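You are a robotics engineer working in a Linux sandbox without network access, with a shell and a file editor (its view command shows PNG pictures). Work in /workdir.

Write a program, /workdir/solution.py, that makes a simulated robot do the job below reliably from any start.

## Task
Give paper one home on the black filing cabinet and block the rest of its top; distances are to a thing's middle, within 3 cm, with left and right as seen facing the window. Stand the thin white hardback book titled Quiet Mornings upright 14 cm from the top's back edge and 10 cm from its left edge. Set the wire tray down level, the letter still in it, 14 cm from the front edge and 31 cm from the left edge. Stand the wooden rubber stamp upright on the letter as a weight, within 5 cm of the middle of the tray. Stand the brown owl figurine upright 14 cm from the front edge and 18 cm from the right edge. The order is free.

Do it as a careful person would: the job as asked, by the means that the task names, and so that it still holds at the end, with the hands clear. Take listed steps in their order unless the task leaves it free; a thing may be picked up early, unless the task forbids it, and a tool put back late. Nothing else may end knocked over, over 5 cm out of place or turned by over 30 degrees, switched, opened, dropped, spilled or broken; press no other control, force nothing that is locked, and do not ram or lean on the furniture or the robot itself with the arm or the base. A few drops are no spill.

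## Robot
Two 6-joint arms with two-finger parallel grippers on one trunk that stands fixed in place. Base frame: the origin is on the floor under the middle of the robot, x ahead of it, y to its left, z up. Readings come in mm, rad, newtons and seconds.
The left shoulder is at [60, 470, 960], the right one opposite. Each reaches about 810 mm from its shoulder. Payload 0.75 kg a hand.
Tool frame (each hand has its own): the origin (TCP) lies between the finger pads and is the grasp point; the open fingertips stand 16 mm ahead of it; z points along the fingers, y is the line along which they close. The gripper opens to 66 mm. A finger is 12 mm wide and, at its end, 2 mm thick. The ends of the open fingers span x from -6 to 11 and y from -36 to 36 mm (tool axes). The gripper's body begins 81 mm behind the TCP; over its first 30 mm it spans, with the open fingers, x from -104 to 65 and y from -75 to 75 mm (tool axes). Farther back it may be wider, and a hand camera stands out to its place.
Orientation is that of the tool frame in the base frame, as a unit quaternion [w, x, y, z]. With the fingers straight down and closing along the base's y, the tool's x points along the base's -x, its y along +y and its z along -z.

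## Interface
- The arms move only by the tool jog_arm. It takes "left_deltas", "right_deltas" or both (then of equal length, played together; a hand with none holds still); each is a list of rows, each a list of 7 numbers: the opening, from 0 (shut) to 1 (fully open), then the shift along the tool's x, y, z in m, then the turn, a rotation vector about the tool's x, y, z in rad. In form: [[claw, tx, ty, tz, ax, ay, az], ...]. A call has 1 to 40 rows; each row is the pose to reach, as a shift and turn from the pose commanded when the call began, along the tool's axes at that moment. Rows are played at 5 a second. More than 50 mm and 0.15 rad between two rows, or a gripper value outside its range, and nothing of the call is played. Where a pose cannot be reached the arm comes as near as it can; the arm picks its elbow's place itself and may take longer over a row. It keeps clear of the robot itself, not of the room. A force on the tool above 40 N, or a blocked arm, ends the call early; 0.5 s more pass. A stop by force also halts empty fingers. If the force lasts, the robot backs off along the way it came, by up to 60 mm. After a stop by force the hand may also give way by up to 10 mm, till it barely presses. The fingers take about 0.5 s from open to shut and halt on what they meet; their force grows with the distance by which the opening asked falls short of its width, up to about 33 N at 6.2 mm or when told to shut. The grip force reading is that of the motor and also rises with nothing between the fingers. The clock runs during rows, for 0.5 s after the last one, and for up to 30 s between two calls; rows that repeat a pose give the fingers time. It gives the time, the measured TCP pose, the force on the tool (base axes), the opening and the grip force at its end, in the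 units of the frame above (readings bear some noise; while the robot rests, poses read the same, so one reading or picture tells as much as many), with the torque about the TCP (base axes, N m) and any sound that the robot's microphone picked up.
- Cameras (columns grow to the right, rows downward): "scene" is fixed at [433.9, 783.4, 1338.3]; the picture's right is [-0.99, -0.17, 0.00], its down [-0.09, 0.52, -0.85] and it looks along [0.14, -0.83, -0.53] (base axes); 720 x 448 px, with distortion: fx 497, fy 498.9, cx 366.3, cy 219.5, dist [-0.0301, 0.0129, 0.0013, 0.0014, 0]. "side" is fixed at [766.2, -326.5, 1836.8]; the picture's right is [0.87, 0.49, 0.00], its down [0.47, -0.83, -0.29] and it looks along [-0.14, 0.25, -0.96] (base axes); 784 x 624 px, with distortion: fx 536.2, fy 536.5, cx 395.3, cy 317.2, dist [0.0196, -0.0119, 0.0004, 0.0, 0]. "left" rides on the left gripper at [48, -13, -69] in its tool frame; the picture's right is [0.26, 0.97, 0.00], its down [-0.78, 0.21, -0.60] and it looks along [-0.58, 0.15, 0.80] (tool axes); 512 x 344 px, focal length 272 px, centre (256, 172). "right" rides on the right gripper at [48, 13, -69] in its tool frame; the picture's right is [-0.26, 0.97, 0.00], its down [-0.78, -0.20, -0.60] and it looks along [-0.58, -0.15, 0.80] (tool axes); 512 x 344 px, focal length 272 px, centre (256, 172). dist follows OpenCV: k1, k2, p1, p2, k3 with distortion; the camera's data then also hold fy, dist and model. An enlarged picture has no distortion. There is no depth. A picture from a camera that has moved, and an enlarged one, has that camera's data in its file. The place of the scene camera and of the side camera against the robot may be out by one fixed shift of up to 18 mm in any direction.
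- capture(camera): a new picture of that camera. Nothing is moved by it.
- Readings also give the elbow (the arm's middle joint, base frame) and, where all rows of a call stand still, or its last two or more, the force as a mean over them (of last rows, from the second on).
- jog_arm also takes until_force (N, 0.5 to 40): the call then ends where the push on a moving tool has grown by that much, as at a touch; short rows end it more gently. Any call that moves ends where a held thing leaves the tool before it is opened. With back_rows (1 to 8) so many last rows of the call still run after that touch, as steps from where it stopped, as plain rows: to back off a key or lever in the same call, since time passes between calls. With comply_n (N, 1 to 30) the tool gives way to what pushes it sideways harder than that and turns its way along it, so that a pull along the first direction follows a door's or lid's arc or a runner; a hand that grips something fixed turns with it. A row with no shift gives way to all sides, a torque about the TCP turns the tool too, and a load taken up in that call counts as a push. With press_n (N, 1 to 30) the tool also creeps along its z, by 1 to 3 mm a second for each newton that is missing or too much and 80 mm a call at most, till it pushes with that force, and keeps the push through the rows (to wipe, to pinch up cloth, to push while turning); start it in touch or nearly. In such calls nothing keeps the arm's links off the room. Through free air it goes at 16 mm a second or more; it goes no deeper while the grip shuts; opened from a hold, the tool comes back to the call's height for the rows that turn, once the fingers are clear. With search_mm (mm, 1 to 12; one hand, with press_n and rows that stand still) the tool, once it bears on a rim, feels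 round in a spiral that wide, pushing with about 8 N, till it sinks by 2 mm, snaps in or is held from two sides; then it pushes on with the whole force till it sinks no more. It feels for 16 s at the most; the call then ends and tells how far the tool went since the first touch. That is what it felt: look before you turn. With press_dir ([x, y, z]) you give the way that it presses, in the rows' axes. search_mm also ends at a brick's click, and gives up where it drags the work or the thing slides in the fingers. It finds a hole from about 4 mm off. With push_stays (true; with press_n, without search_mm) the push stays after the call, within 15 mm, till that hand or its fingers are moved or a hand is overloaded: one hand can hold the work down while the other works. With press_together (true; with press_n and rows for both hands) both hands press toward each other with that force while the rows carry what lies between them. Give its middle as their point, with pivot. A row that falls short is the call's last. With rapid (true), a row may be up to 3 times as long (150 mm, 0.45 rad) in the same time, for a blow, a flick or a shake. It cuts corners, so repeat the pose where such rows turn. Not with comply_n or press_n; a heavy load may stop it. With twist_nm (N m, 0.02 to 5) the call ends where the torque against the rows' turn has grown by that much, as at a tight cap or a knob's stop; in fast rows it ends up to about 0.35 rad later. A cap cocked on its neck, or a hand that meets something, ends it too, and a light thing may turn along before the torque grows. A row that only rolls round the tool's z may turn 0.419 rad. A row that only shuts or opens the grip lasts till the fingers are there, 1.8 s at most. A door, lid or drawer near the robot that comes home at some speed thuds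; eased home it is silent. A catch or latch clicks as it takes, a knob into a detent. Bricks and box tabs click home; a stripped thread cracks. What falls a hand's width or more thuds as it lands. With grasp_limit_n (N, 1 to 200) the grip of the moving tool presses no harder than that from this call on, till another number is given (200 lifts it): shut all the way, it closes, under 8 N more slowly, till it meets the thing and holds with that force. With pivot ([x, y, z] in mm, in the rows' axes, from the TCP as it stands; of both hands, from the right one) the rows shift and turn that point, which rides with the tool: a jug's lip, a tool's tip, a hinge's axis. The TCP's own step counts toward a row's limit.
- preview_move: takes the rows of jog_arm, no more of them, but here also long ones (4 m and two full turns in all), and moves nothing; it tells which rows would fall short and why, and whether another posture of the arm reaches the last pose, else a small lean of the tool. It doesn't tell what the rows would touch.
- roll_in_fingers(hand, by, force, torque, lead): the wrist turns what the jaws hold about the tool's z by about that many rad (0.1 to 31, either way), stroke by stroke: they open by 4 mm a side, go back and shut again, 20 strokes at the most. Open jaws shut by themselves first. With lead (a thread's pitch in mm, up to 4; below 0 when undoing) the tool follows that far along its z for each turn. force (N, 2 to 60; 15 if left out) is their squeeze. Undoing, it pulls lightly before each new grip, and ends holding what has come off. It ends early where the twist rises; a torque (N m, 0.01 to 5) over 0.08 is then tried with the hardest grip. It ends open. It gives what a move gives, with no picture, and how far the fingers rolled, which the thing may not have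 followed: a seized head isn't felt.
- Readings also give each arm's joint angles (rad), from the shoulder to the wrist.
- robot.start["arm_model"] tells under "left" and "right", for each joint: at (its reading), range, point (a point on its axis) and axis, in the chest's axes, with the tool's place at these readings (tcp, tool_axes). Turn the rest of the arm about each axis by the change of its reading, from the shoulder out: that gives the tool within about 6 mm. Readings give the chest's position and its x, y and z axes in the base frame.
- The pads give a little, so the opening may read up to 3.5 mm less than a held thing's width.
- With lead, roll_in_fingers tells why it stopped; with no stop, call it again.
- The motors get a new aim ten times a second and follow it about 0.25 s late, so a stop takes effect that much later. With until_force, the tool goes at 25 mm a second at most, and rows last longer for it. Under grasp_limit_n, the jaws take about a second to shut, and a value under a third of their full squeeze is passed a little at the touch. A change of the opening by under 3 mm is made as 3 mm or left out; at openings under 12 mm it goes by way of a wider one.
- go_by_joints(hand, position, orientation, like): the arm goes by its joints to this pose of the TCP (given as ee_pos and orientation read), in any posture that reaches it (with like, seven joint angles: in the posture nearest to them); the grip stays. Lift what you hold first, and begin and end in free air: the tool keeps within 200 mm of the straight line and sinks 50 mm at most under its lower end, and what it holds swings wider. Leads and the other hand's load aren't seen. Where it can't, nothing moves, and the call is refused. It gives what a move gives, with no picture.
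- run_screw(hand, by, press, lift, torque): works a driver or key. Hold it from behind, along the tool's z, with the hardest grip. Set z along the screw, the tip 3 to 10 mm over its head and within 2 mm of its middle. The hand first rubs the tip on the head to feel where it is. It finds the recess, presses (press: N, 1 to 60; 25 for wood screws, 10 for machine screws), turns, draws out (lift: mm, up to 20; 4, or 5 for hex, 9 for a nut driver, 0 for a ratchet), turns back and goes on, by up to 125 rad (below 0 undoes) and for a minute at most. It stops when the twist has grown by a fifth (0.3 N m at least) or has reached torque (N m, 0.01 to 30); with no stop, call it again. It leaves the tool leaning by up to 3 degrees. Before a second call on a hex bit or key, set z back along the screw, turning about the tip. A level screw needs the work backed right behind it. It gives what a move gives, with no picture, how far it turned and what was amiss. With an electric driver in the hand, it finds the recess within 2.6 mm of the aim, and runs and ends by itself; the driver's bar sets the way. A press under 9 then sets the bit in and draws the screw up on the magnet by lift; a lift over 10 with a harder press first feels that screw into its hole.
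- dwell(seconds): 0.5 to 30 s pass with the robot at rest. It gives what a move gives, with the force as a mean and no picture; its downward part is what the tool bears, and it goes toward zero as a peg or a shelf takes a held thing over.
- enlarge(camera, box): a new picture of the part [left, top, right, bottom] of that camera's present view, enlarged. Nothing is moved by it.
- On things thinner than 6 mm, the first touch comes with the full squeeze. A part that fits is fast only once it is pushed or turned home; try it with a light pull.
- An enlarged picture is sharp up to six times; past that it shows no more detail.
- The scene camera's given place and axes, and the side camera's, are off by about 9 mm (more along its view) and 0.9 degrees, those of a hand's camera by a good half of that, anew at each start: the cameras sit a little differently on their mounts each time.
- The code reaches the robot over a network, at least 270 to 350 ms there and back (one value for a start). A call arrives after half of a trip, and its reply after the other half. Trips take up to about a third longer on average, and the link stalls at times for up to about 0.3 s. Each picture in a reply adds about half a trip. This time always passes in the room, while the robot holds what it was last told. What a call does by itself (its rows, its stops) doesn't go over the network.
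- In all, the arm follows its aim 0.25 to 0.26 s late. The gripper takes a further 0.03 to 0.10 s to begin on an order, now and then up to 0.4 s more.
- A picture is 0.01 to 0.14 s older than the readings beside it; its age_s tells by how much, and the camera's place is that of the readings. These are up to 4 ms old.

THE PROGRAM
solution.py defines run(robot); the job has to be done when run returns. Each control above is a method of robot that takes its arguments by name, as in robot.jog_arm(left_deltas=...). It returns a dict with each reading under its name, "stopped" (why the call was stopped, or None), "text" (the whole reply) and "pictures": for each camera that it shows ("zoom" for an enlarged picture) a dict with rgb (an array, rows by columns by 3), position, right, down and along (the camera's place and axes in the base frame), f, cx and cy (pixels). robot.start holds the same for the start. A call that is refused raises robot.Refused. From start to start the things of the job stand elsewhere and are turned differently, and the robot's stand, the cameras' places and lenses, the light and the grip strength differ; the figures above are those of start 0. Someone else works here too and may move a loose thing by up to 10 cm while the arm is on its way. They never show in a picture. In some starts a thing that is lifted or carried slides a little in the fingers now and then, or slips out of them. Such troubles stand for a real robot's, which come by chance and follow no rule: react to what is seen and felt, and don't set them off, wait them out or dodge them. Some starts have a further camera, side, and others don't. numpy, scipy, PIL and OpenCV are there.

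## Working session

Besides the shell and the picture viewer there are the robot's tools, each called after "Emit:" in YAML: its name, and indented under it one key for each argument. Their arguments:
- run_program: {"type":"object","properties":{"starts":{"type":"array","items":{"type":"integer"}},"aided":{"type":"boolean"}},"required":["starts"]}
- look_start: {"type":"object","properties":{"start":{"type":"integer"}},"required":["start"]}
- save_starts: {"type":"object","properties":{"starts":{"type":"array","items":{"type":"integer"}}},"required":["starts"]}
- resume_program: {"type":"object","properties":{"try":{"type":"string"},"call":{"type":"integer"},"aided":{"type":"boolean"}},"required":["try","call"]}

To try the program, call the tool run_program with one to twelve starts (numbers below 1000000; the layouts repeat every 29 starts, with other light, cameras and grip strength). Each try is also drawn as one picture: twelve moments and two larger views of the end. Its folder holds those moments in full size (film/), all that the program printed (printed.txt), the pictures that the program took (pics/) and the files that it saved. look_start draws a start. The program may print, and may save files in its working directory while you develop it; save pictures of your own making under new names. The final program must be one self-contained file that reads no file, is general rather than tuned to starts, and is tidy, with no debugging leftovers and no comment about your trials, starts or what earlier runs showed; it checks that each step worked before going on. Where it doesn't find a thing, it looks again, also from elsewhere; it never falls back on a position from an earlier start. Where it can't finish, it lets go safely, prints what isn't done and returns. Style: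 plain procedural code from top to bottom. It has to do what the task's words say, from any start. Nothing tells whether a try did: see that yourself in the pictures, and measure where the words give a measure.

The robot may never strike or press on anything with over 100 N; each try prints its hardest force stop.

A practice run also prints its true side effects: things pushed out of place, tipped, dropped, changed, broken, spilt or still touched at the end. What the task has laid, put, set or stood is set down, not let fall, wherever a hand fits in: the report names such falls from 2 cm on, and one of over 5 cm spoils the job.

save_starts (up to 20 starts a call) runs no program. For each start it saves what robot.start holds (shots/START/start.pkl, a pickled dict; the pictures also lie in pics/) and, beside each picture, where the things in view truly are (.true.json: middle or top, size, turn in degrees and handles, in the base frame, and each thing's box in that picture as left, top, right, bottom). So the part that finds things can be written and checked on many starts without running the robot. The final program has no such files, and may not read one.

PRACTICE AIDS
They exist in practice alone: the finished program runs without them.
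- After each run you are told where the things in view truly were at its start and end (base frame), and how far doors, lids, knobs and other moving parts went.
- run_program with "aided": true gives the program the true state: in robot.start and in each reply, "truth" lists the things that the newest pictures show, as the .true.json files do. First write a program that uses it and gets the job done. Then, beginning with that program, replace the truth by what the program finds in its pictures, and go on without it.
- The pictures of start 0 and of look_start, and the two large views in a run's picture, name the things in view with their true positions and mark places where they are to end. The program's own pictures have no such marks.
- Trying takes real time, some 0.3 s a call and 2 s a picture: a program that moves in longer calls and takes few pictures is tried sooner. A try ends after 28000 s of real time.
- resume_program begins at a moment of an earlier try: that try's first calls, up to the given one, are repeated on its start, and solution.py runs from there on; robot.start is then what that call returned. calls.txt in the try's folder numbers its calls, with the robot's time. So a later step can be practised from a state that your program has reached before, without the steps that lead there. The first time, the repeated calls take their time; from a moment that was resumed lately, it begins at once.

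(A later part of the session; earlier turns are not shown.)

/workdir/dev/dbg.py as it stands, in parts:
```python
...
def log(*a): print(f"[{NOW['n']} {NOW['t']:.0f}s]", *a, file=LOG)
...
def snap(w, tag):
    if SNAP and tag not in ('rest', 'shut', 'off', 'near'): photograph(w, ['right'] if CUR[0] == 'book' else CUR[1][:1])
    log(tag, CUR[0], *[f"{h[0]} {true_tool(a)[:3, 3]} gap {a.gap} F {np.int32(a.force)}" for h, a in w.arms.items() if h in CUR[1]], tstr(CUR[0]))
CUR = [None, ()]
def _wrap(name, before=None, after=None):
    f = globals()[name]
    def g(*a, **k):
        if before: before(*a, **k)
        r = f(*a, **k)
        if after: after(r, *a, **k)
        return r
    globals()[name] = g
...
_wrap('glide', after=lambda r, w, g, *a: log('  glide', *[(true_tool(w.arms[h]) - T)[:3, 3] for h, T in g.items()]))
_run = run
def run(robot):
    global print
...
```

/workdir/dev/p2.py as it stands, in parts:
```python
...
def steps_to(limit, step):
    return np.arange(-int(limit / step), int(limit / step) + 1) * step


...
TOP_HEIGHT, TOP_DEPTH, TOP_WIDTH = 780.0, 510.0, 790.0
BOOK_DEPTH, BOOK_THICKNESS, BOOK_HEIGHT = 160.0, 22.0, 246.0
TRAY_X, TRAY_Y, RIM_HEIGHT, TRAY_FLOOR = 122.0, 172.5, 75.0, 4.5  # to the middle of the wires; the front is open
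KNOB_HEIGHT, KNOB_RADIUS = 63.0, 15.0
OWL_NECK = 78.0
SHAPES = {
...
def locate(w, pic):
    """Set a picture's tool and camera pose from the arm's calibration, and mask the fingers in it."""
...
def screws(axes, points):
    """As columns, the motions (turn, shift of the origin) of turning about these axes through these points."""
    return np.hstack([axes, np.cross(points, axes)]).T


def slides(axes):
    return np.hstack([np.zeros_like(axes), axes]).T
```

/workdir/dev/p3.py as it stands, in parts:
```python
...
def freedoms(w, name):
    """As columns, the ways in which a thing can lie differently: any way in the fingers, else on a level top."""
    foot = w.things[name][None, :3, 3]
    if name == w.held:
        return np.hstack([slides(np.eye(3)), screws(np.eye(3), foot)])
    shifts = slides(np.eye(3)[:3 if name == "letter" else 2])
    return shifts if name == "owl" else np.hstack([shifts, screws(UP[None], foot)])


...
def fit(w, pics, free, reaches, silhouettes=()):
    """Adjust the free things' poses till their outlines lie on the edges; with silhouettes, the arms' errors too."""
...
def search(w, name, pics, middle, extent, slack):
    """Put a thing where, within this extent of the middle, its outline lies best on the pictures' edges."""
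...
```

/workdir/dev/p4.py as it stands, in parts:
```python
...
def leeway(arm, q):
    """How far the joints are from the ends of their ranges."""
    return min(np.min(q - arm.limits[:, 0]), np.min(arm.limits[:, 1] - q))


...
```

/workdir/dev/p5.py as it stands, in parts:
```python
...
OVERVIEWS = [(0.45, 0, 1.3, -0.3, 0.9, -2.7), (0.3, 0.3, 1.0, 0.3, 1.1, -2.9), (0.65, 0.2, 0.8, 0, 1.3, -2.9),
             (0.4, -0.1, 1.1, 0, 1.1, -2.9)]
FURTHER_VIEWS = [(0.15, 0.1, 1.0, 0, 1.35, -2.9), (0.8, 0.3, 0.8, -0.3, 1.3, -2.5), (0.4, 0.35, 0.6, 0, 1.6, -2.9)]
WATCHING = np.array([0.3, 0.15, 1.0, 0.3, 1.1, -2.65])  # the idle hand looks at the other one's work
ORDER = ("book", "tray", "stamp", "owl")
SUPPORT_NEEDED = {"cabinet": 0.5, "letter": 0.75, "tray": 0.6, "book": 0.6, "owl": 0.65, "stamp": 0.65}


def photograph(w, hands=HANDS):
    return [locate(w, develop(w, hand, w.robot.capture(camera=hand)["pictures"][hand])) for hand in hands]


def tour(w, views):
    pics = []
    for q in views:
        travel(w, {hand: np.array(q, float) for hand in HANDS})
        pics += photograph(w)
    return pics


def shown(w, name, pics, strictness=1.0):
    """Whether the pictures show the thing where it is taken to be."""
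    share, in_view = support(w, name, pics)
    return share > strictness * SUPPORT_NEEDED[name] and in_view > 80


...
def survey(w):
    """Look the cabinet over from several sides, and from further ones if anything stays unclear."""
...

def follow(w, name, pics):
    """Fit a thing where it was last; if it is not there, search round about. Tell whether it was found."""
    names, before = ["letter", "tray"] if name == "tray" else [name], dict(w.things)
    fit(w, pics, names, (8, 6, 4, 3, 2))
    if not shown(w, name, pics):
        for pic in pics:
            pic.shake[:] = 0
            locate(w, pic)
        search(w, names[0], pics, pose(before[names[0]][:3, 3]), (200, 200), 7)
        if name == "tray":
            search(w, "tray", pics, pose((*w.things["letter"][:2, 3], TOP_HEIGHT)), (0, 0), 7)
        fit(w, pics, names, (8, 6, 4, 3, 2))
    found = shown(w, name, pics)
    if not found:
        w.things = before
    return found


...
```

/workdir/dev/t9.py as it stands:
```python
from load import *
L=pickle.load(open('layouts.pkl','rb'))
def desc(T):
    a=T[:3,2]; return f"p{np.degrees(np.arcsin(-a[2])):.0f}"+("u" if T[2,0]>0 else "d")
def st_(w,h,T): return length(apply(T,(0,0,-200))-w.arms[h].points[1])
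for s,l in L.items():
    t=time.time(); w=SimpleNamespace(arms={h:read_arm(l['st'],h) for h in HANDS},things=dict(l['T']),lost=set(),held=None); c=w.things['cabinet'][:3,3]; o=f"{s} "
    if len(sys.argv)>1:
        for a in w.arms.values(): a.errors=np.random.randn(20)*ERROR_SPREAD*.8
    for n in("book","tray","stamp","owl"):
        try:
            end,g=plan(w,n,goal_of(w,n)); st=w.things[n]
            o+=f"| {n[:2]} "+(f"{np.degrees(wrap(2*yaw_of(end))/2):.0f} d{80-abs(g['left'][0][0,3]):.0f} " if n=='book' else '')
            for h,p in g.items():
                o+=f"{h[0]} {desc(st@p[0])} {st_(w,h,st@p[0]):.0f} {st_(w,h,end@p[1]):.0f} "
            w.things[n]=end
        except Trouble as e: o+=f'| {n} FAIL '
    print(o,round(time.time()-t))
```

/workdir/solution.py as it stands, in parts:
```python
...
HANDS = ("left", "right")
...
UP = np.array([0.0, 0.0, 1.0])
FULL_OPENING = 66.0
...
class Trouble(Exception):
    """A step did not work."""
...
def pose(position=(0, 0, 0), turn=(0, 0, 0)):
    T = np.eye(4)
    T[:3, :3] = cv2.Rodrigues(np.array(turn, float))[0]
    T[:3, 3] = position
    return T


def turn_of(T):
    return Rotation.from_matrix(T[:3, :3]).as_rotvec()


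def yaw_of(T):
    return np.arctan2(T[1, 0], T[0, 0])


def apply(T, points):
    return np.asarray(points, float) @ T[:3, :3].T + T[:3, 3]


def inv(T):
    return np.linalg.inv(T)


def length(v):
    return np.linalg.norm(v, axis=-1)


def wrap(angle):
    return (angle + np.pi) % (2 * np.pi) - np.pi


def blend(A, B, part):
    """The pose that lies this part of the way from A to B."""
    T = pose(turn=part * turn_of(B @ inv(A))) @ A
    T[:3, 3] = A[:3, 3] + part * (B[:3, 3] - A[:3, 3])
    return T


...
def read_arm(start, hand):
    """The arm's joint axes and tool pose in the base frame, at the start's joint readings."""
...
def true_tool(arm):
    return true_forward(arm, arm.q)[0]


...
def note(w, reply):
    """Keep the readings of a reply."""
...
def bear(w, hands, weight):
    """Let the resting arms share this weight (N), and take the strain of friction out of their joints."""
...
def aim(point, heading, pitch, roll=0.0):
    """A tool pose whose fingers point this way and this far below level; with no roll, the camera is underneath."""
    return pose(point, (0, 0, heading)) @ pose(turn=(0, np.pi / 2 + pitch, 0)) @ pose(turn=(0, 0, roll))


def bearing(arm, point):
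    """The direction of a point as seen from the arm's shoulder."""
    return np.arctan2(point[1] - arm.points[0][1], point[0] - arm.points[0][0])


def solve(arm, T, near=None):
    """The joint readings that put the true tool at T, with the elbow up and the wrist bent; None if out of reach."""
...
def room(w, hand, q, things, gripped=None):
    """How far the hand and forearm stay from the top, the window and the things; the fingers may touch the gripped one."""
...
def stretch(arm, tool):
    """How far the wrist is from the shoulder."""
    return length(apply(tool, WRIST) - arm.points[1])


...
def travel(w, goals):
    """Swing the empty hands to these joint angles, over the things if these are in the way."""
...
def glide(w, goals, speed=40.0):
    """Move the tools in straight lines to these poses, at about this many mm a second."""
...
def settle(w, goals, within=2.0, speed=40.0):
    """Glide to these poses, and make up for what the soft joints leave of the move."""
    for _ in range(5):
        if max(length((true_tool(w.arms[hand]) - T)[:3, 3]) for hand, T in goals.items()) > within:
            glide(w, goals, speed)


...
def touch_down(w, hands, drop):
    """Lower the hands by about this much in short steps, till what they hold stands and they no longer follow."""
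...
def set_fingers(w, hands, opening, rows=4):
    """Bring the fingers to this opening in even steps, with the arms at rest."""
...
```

View /workdir/view/a.png

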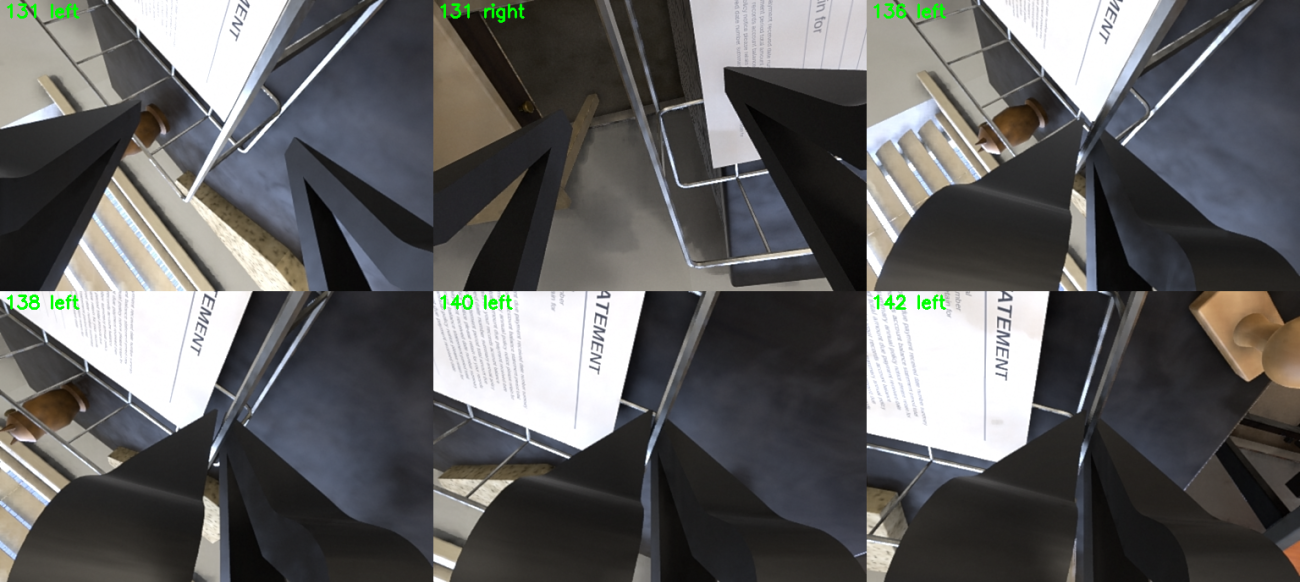

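```bash
cd /workdir/dev; python3 - <<'E'
def sub(f,a,b):
    s=open(f).read(); assert s.count(a)==1,(f,a,s.count(a)); open(f,'w').write(s.replace(a,b))
sub('p3.py','''    """As columns, the ways in which a thing can lie differently: any way in the fingers, else on a level top."""
    foot = w.things[name][None, :3, 3]
    if name == w.held:
''','''    """As columns, the ways in which a thing can lie differently: between the fingers, or else on a level top."""
    axes, foot = w.things[name][:3, :3].T, w.things[name][None, :3, 3]
    if name == w.held == "book":
        return np.hstack([slides(axes[[0, 2]]), screws(axes[[1]], foot)])
    if name == w.held:
''')
s=open('p5.py').read()
head=s[:s.index('def follow(')]
head=head.replace('''ORDER = ("book", "tray", "stamp", "owl")
''','''ORDER = ("book", "tray", "stamp", "owl")
THINGS = ("letter", *ORDER)
''')
open('p5.py','w').write(head+'''def apart(w, first, second):
    return length((w.things[first] - w.things[second])[:2, 3])


def follow(w, name, pics):
    """Fit a thing where it was last; if it is not there, search round about. Tell whether it was found."""
    before = w.things[name]
    by_letter = name == "tray" and "letter" not in w.lost
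    fit(w, pics, [name], (8, 6, 4, 3, 2))
    if not shown(w, name, pics) or by_letter and apart(w, "tray", "letter") > 35:
        for pic in pics:
            pic.shake[:] = 0
            locate(w, pic)
        middle = (*w.things["letter"][:2, 3], TOP_HEIGHT) if by_letter else before[:3, 3]
        search(w, name, pics, pose(middle), (0, 0) if by_letter else (200, 200), 7)
        fit(w, pics, [name], (8, 6, 4, 3, 2))
    found = shown(w, name, pics)
    if not found:
        w.things[name] = before
    return found


def look_around(w):
    """Bring the places of all things up to date, from further views if the first ones leave anything out."""
    pics, w.lost = [], set(THINGS)
    for views in (OVERVIEWS[1:], FURTHER_VIEWS):
        if w.lost:
            pics += tour(w, views)
            for name in THINGS:
                w.lost = w.lost - {name} if follow(w, name, pics) else w.lost | {name}


def look_closely(w, name, hands, leeway=18):
    """Fit a thing that these hands are at. Gives, for each hand, where that hand's own readings would put it;
    None if it is not within the leeway of where it was taken to be."""
    before = dict(w.things)
    pics = photograph(w, [hand for hand in HANDS if name != "book" or hand not in hands])  # the book fills its hand's view
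    for pic in pics:
        pic.doubt = 2.5 if pic.hand in hands else 1.0
    fit(w, pics, ["letter", "tray"] if name == "tray" else [name], (16, 12, 8, 6, 4, 3, 2))
    place = w.things[name]
    if not shown(w, name, pics, 0.75) or length((place - before[name])[:3, 3]) > leeway:
        w.things = before
        return None
    seen = {pic.hand: true_tool(w.arms[pic.hand]) @ inv(pic.tool) @ place for pic in pics}
    return {hand: pose((seen.get(hand, place) - place)[:3, 3]) @ place for hand in hands}


# ---------------------------------------------------------------- planning a move

BACK_OFF = {"book": 120, "tray": 70, "stamp": 80, "owl": 85}  # from here the hand looks and goes straight in
PAD = pose((-3, 0, -4))  # the tool, from the point between the fingers at which things are taken
LIFT = 16.0


def grip_options(w, name, hand, start):
    """The ways to hold a thing with this hand, as (cost, tool pose in the thing's frame)."""
    heading = bearing(w.arms[hand], start[:3, 3]) - yaw_of(start)
    if name == "book":
        near_end = pose(turn=(np.cos(heading) < 0) * np.pi * UP)
        return [(65 - depth + 20 * abs(pitch - 0.2), near_end @ aim((depth - BOOK_DEPTH / 2, 0, 170), 0, pitch))
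                for depth in (65, 60, 55, 45, 35, 25) for pitch in np.arange(0, 0.6, 0.05)]
    if name == "tray":
        side = 1 if hand == "left" else -1
        return [(40 * lean + 20 * slant,
                 pose((4, side * TRAY_Y, RIM_HEIGHT), (-side * lean, 0, 0)) @ aim((0, 0, 0), 0, np.pi / 2 - slant) @ PAD)
                for lean in np.arange(0, 1.1, 0.1) for slant in np.arange(0, 0.9, 0.1)]
    if name == "stamp":
        return [(20 * abs(pitch - 1.15) + 15 * abs(swerve), aim(KNOB_HEIGHT * UP, heading + swerve, pitch) @ PAD)
                for pitch in np.arange(0.25, 1.5, 0.1) for swerve in steps_to(1.21, 0.3)]
    by_neck = [(20 * abs(pitch - 0.6) + 15 * abs(abs(swerve) - 0.3) + 8 * (roll == 0),
                aim(OWL_NECK * UP, heading + swerve, pitch, roll) @ PAD)
               for pitch in np.arange(0.2, 1.1, 0.05) for swerve in steps_to(0.91, 0.15) for roll in (np.pi, 0)]
    by_tips = [(40 + 4 * short, aim(OWL_HEAD * UP, heading + swerve, pitch) @ PAD @ pose((0, 0, -short)))
               for short in (6, 12, 17, 22) for pitch in np.arange(0.2, 0.5, 0.05) for swerve in (-0.25, -0.15, 0.15, 0.25)]
    return by_neck + by_tips


def strain(arm, q, tool):
    """The cost of a posture near the arm's full stretch, a straight wrist or the end of a joint's range."""
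    return max(0, stretch(arm, tool) - 565) / 2 + 60 * max(0, 0.35 - q[4]) + 300 * max(0, 0.05 - leeway(arm, q))


def best_grip(w, name, hand, places):
    """The cheapest grip that takes the thing through all these places with room to spare, and its cost."""
    arm, best = w.arms[hand], (np.inf, None)
    stations = [(places[0], BACK_OFF[name]), *[(place, 0) for place in places], (places[-1], BACK_OFF[name])]
    for cost, grip in sorted(grip_options(w, name, hand, places[0]), key=lambda option: option[0]):
        q = None
        for place, back in stations:
            tool = place @ grip @ pose((0, 0, -back))
            before, q = q, solve(arm, tool, q) if cost < best[0] else None
            reached = q is not None and (before is None or np.abs(q - before).max() < 1.6)
            gap = room(w, hand, q, w.things | {name: place}, name) if reached else -1
            cost += np.inf if gap < 0 else max(0, 12 - gap) + strain(arm, q, tool)
        if cost < best[0]:
            best = (cost, grip)
    return best


def way(name, start, end):
    """The poses through which a thing is carried: low over the top, and clear of the stone at its back."""
    up = pose((LIFT + (RIM_HEIGHT + 8) * (max(start[2, 3], end[2, 3]) > TOP_HEIGHT + 1)) * UP)
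    corners = [up @ start, up @ end]
    if name == "tray" and start[0, 3] > end[0, 3] + 30:
        corners.insert(1, pose((end[0, 3] - start[0, 3], 0, 0)) @ up @ start)
    places = corners[:1]
    for A, B in zip(corners, corners[1:]):
        count = int(length((B - A)[:3, 3]) / {"book": 26, "tray": 70}.get(name, 120)) + 1
        places += [blend(A, B, (k + 1) / count) for k in range(count)]
    return places


def plan(w, name, goal):
    """The pose in which the thing is to end at this point, and for each hand that takes it a grip at its start and end."""
    start = w.things[name]
    if name == "tray":
        end = pose(goal, yaw_of(w.things["cabinet"]) * UP)
        grips = {hand: [best_grip(w, name, hand, [place])[1] for place in (start, end)] for hand in HANDS}
    else:
        choices = []
        for hand, arm in w.arms.items():
            turn = bearing(arm, goal) - bearing(arm, start[:3, 3])
            square = wrap(2 * (yaw_of(w.things["cabinet"]) - yaw_of(start))) / 2
            for turn in square + steps_to(0.5, 0.05) if name == "book" else turn + steps_to(0.4, 0.4):
                end = pose(goal, (yaw_of(start) + turn) * UP)
                places = way(name, start, end)
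                cost, grip = best_grip(w, name, hand, [start, places[0], places[len(places) // 2], end])
                if name == "book" and grip is not None:  # it is heavy, so the shoulder had better not rise on its way
                    cost += abs(stretch(arm, end @ grip) - stretch(arm, start @ grip) - 8)
                choices.append((cost + 5 * abs(turn), end, {hand: [grip, grip]}))
        _, end, grips = min(choices, key=lambda choice: choice[0])
    if any(grip is None for pair in grips.values() for grip in pair):
        raise Trouble("no hand can reach it")
    return end, grips


# ---------------------------------------------------------------- moving a thing

PLAY = {"book": 6.0, "tray": 4.0, "stamp": 3.0, "owl": 3.5}  # how far off its grip a hand may be
GRIP_WIDTH = {"book": (14, 27), "tray": (-1, 14), "stamp": (20, 34), "owl": (34, 62)}
WEIGHT = {"book": 7.0, "tray": 3.0, "stamp": 0.5, "owl": 2.0}  # roughly, in N


def close_in(w, name, grips):
    """Bring the open fingers round the thing, looking on the way that it still stands where it did."""
    for distances in ((BACK_OFF[name], 0), (0,)):
        seen = look_closely(w, name, grips)
        if not seen:
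            raise Trouble("it was not where it had been seen")
        for back in distances:
            settle(w, {hand: seen[hand] @ pair[0] @ pose((0, 0, -back)) for hand, pair in grips.items()}, PLAY[name])
    bear(w, grips, 0.0)


def shut_on(w, name, grips, end):
    """Take hold of a thing. The hold has its way's ends and, for each hand, its grips, its gap and how it sits off its grip."""
    set_fingers(w, grips, 0.0)
    start, gaps = w.things[name], {hand: w.arms[hand].gap for hand in grips}
    if not all(GRIP_WIDTH[name][0] < gap < GRIP_WIDTH[name][1] for gap in gaps.values()):
        raise Trouble("the fingers did not shut on it")
    offsets = {hand: inv(start @ pair[0]) @ true_tool(w.arms[hand]) for hand, pair in grips.items()}
    w.held = name
    bear(w, grips, WEIGHT[name])
    return SimpleNamespace(start=start, end=end, grips=grips, gaps=gaps, offsets=offsets)


def tools_at(hold, place):
    """Where the hands are when the held thing is at this place; their grips change evenly along its way."""
    gone, left = (length((place - T)[:2, 3]) for T in (hold.start, hold.end))
    return {hand: place @ blend(*pair, gone / (gone + left)) @ hold.offsets[hand] for hand, pair in hold.grips.items()}


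def misses_at(w, hold, place):
    """For each hand, how far it is from holding the thing at this place."""
    return np.array([(true_tool(w.arms[hand]) - T)[:3, 3] for hand, T in tools_at(hold, place).items()])


def on_top(T):
    """The upright pose on the top that lies under T."""
    return pose((*T[:2, 3], TOP_HEIGHT), yaw_of(T) * UP)


def watch_book(w, hold):
    """See with the idle hand's camera whether the book has slid in the fingers, and allow for that."""
    for hand, (grip, _) in hold.grips.items():
        tool = true_tool(w.arms[hand])
        w.things["book"] = hanging = tool @ inv(grip @ hold.offsets[hand])
        if look_closely(w, "book", [hand], 45) and length((w.things["book"] - hanging)[:3, 3]) > 6:
            hold.offsets[hand] = inv(w.things["book"] @ grip) @ tool
        if length(hold.offsets[hand][:3, 3]) > 40:
            raise Trouble("it slid too far in the fingers")


def carry_to(w, hold, place):
    """Carry the held thing one step, and make sure that it is still in the fingers."""
    for _ in range(6):
        glide(w, tools_at(hold, place))
        if any(abs(w.arms[hand].gap - gap) > 6 or w.arms[hand].gap < gap / 10 for hand, gap in hold.gaps.items()):
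            raise Trouble("it slipped in the fingers")
        if w.held == "book":
            watch_book(w, hold)
        misses = misses_at(w, hold, place)
        w.things[w.held] = pose(misses.mean(axis=0)) @ place
        if length(misses[:, :2]).max() < (20 if w.held == "book" else 10) and misses[:, 2].min() > -6:
            return


def hover_on_letter(w, hold):
    """Bring the stamp upright to just over the letter; pressed on at a slant, it would drive the paper from under it."""
    for hand, tool in tools_at(hold, hold.end).items():
        arm = w.arms[hand]
        glide(w, {hand: pose(30 * UP) @ tool})
        w.things["stamp"] = true_tool(arm) @ inv(tool) @ hold.end
        seen = look_closely(w, "stamp", [hand])
        if seen:
            tool = hold.end @ inv(seen[hand]) @ true_tool(arm)
        for height in (16, 10, 6) if seen else (20, 12):
            if (true_tool(arm) - tool)[2, 3] > height + 1:
                glide(w, {hand: pose(height * UP) @ tool})


def set_down(w, hold):
    touch_down(w, hold.grips, misses_at(w, hold, on_top(w.things[w.held]))[:, 2].mean())


def carry(w, hold):
    """Take the held thing to the end of its way and set it down; if that fails, set it down where that is safe."""
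    places = way(w.held, hold.start, hold.end)
    try:
        for place in places:
            carry_to(w, hold, place)
    except Trouble:
        if w.held == "tray" or all(w.arms[hand].gap > 8 for hand in hold.grips):
            if places[0][2, 3] > TOP_HEIGHT + RIM_HEIGHT:  # it may be over the tray's wall
                glide(w, tools_at(hold, places[0]))
                w.things[w.held] = places[0]
            set_down(w, hold)
        raise
    if hold.end[2, 3] > TOP_HEIGHT + 1:
        hover_on_letter(w, hold)
    else:
        set_down(w, hold)


def let_go(w, name, hands):
    w.held = None
    bear(w, hands, 0.0)
    set_fingers(w, hands, FULL_OPENING, 8)
    glide(w, {hand: true_tool(w.arms[hand]) @ pose((0, 0, -BACK_OFF[name])) for hand in hands})


def move_thing(w, name, goal):
    """Take a thing, stand it with its foot's middle at the goal, and draw the hands back."""
    if name in w.lost:
        raise Trouble("it was not found")
    end, grips = plan(w, name, goal)
    outside = {hand: w.things[name] @ pair[0] @ pose((0, 0, -BACK_OFF[name])) for hand, pair in grips.items()}
    travel(w, {hand: solve(arm, outside[hand]) if hand in grips else WATCHING for hand, arm in w.arms.items()})
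    letter_in_tray = inv(w.things["tray"]) @ w.things["letter"]
    try:
        close_in(w, name, grips)
        carry(w, shut_on(w, name, grips, end))
        w.things[name] = end
    except Trouble:
        w.things[name] = on_top(w.things[name])
        raise
    finally:
        w.things["letter"] = w.things["tray"] @ letter_in_tray
        if any(length((true_tool(w.arms[hand]) - T)[:3, 3]) > 25 for hand, T in outside.items()):
            let_go(w, name, grips)


# ---------------------------------------------------------------- the job

def goal_of(w, name):
    """Where the task wants a thing's foot."""
    if name == "stamp":
        return np.array([*w.things["tray"][:2, 3], TOP_HEIGHT + TRAY_FLOOR])
    front, back, left, right = -TOP_DEPTH / 2, TOP_DEPTH / 2, TOP_WIDTH / 2, -TOP_WIDTH / 2
    x, y = {"book": (back - 140, left - 100), "tray": (front + 140, left - 310), "owl": (front + 140, right + 180)}[name]
    return apply(w.things["cabinet"], (x, y, 0))


def in_place(w, name):
    """Whether the last look showed a thing where it belongs, with a margin for the look's own error."""
    if name in w.lost:
        return False
    if name == "letter":
        return apart(w, "letter", "tray") < 45
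    return length(w.things[name][:2, 3] - goal_of(w, name)[:2]) < (35 if name == "stamp" else 19)


def next_move(w):
    """The next thing to move and its goal; the stamp waits near the front left corner till book and tray are done."""
    name = next((name for name in ORDER if not in_place(w, name)), None)
    x, y, _ = apply(inv(w.things["cabinet"]), w.things["stamp"][:3, 3])
    if name in ("book", "tray") and not in_place(w, "stamp") and (x > -90 or y < 318):
        return "stamp", apply(w.things["cabinet"], (-165, 342, 0))
    return name and (name, goal_of(w, name))


def work(w):
    """Move the things one by one, and after each move look at what has come of it."""
    troubles = 0
    for _ in range(14):
        step = next_move(w)
        if not step or troubles > 4:
            return
        try:
            move_thing(w, *step)
        except Trouble as trouble:
            print(f"The {step[0]}: {trouble}.")
            troubles += 1
        look_around(w)


def run(robot):
    arms = {hand: read_arm(robot.start, hand) for hand in HANDS}
    w = SimpleNamespace(robot=robot, arms=arms, things={}, lost=set(THINGS), held=None)
    note(w, robot.start)
    try:
        survey(w)
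        work(w)
    except Trouble as trouble:
        print(f"Stopped: {trouble}.")
    undone = [name for name in THINGS if not in_place(w, name)]
    print("Not done, or not seen in place: " + ", ".join(undone) if undone else "All is in place.")
''')
sub('p2.py','OWL_NECK = 78.0','OWL_NECK, OWL_HEAD = 78.0, 87.0')
sub('dbg.py','''    if SNAP and tag not in ('rest', 'shut', 'off', 'near'): photograph(w, ['right'] if CUR[0] == 'book' else CUR[1][:1])
''','''    if SNAP and tag not in ('shut', 'near') and (CUR[0] != 'book' or tag != 'way'): photograph(w, ['right'] if CUR[0] == 'book' else CUR[1][:1])
''')
sub('dbg.py','''_run = run
''','''_wrap('shut_on', after=lambda r, w, *a: snap(w, 'shut'))
_wrap('carry_to', after=lambda r, w, *a: snap(w, 'way'))
_wrap('watch_book', after=lambda r, w, hold: log('  offs', *[np.r_[T[:3, 3], np.degrees(turn_of(T))] for T in hold.offsets.values()]))
_wrap('let_go', before=lambda w, *a: snap(w, 'down'))
_run = run
''')
E
sh build.sh dbg.py; python3 -c "import ast;ast.parse(open('/workdir/solution.py').read())"; python3 t41.py book 017_start0 017_start16 | cut -c1-90;  (timeout 560 python3 t9.py 1 | cut -c1-150)
```

```text
017_start0 111 0.90 265 [ 0.1 -0.   2.1] [0.  0.4 0. ] true tilt 1 [784.0, 1031.0]
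017_start0 115 0.93 287 [ 1.2 -0.   0.7] [0. 1. 0.] true tilt 0 [791.0, 1037.0]
017_start0 117 0.90 262 [-0.8 -0.   2.5] [-0.   0.3 -0. ] true tilt 1 [791.0, 1038.0]
017_start0 161 0.82 259 [0.1 0.  2.6] [-0.   0.5  0. ] true tilt 1 [780.0, 1027.0]
017_start0 163 0.81 258 [-0.6 -0.   3.5] [-0.1  1.  -0. ] true tilt 1 [780.0, 1029.0]
017_start0 171 0.91 261 [-0.3 -0.   2.5] [-0.   0.1 -0. ] true tilt 0 [789.0, 1035.0]
017_start0 173 0.90 263 [-0.1 -0.   2.5] [ 0.1 -0.8 -0. ] true tilt 1 [795.0, 1042.0]
017_start0 177 0.89 258 [-0.5 -0.1  1.5] [ 0.  -0.3 -0. ] true tilt 0 [794.0, 1041.0]
017_start0 179 0.92 248 [-0.9 -0.2  2.1] [ 0.1 -0.7  0. ] true tilt 1 [796.0, 1043.0]
017_start0 181 0.89 225 [-0.4 -0.1  2. ] [ 0.1 -0.6  0. ] true tilt 0 [795.0, 1041.0]
017_start0 183 0.93 204 [-0.2 -0.1  2.4] [ 0.1 -0.2 -0. ] true tilt 0 [791.0, 1037.0]
017_start16 36 0.88 256 [-1.4  0.   2.5] [0.  0.3 0. ] true tilt 1 [781.0, 1029.0]
017_start16 40 0.87 264 [1.  0.  0.6] [0.  1.7 0. ] true tilt 1 [790.0, 1037.0]
017_start16 44 0.94 266 [-1.4 -0.1  1.4] [ 0.  -0.2 -0. ] true tilt 1 [797.0, 1044.0]
017_start16 54 0.95 249 [-2.  -0.2  2.9] [ 0.  -0.4  0. ] true tilt 0 [788.0, 1035.0]
017_start16 56 0.93 251 [-1.7 -0.2  1.8] [-0.  0.  0.] true tilt 0 [788.0, 1035.0]
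017_start16 60 0.94 255 [-1.1 -0.1  1.6] [ 0.  -0.2  0. ] true tilt 0 [792.0, 1039.0]
017_start16 62 0.93 229 [-2.3 -0.5  1.1] [ 0.2 -0.8 -0. ] true tilt 1 [796.0, 1044.0]
017_start16 64 0.92 212 [-2.3 -0.6  1.2] [ 0.2 -0.6  0. ] true tilt 0 [798.0, 1045.0]
017_start16 66 0.96 199 [-2.1 -0.8  1.2] [ 0.4 -1.   0. ] true tilt 1 [798.0, 1046.0]
0 | bo 20 d45 l p11d 559 564 | tr l p42d 589 546 r p90d 491 556 | st l p66d 443 565 | ow r p34u 508 351  11
1 | bo 20 d45 l p11d 489 496 | tr l p54d 562 480 r p90d 428 552 | st l p66d 446 490 | ow r p29u 561 322  12
2 | bo 23 d45 l p11d 520 532 | tr l p73d 559 504 r p90d 478 549 | st l p72d 296 547 | ow r p29u 564 347  11
3 | bo 20 d45 l p11d 489 496 | tr l p58d 564 481 r p90d 394 552 | st l p60d 431 478 | ow r p11d 571 341  14
4 | bo 20 d45 l p11d 489 496 | tr l p54d 567 481 r p90d 415 552 | st l p60d 456 496 | ow r p29u 563 371  11
5 | bo 20 d45 l p11d 489 496 | tr l p61d 559 481 r p90d 424 552 | st l p66d 291 495 | ow r p34u 553 376  10
6 | bo 20 d45 l p11d 489 496 | tr l p61d 558 480 r p90d 461 552 | st l p72d 288 513 | ow r p34u 543 376  12
7 | bo 23 d45 l p11d 520 533 | tr l p79d 557 504 r p90d 446 550 | st l p66d 397 530 | ow r p32u 456 302  11
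8 | bo 20 d45 l p11d 489 496 | tr l p61d 565 480 r p90d 440 552 | st l p60d 459 469 | ow r p37u 531 380  10
9 | bo 23 d45 l p11d 520 533 | tr l p45d 567 504 r p90d 401 549 | st l p66d 320 530 | ow r p29u 569 298  11
10 | bo 20 d45 l p11d 559 565 | tr l p61d 569 547 r p90d 476 556 | st l p66d 354 565 | ow r p14d 567 331  15
11 | bo 20 d45 l p14d 492 498 | tr l p49d 565 481 r p90d 440 552 | st l p66d 445 490 | ow r p32u 481 373  14
12 | bo 23 d45 l p11d 554 563 | tr l p58d 566 531 r p90d 411 520 | st l p66d 473 566 | ow r p32u 581 282  14
13 | bo 20 d45 l p11d 530 540 | tr l p42d 580 525 r p90d 490 558 | st l p66d 355 527 | ow r p11d 568 382  16
14 | bo 20 d45 l p11d 559 565 | tr l p61d 567 547 r p90d 519 556 | st l p66d 336 565 | ow r p34u 511 352  11
15 | bo 23 d45 l p11d 520 533 | tr l p73d 554 504 r p90d 451 549 | st l p66d 386 544 | ow r p29u 565 347  11
16 | bo 23 d45 l p11d 520 533 | tr l p42d 566 504 r p90d 410 549 | st l p72d 308 548 | ow r p14d 581 343  15
17 | bo 20 d55 l p14d 541 549 | tr l p59d 569 525 r p90d 498 558 | st l p66d 370 532 | ow r p34u 522 417  12
18 | bo 20 d45 l p11d 489 496 | tr l p62d 563 480 r p90d 393 552 | st l p60d 457 469 | ow r p29u 478 371  10
19 | bo 23 d45 l p11d 520 533 | tr l p54d 562 504 r p90d 453 549 | st l p72d 301 548 | ow r p34u 548 353  11
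20 | bo 20 d45 l p11d 489 496 | tr l p90d 538 480 r p90d 474 552 | st l p66d 358 492 | ow r p34u 504 331  11
21 | bo 20 d45 l p11d 489 496 | tr l p79d 560 481 r p90d 478 552 | st l p72d 309 513 | ow r p34u 478 376  11
22 | bo 20 d45 l p11d 489 496 | tr l p66d 568 481 r p90d 416 552 | st l p72d 329 513 | ow r p34u 563 376  11
23 | bo 20 d45 l p11d 489 496 | tr l p50d 564 481 r p90d 414 552 | st l p66d 259 495 | ow r p34u 485 345  10
24 | bo 23 d45 l p11d 520 533 | tr l p42d 572 504 r p90d 404 549 | st l p66d 453 530 | ow r p34u 547 307  10
25 | bo 20 d45 l p11d 559 565 | tr l p61d 557 547 r p90d 483 556 | st l p60d 492 548 | ow r p34u 523 351  11
26 | bo 23 d45 l p11d 555 563 | tr l p45d 564 532 r p90d 447 520 | st l p66d 316 559 | ow r p29u 585 278  14
27 | bo 20 d55 l p14d 499 505 | tr l p61d 565 480 r p90d 432 552 | st l p66d 368 490 | ow r p29u 571 322  13
28 | bo 23 d45 l p11d 520 533 | tr l p62d 566 504 r p90d 454 550 | st l p66d 367 530 | ow r p32u 561 350  11
```

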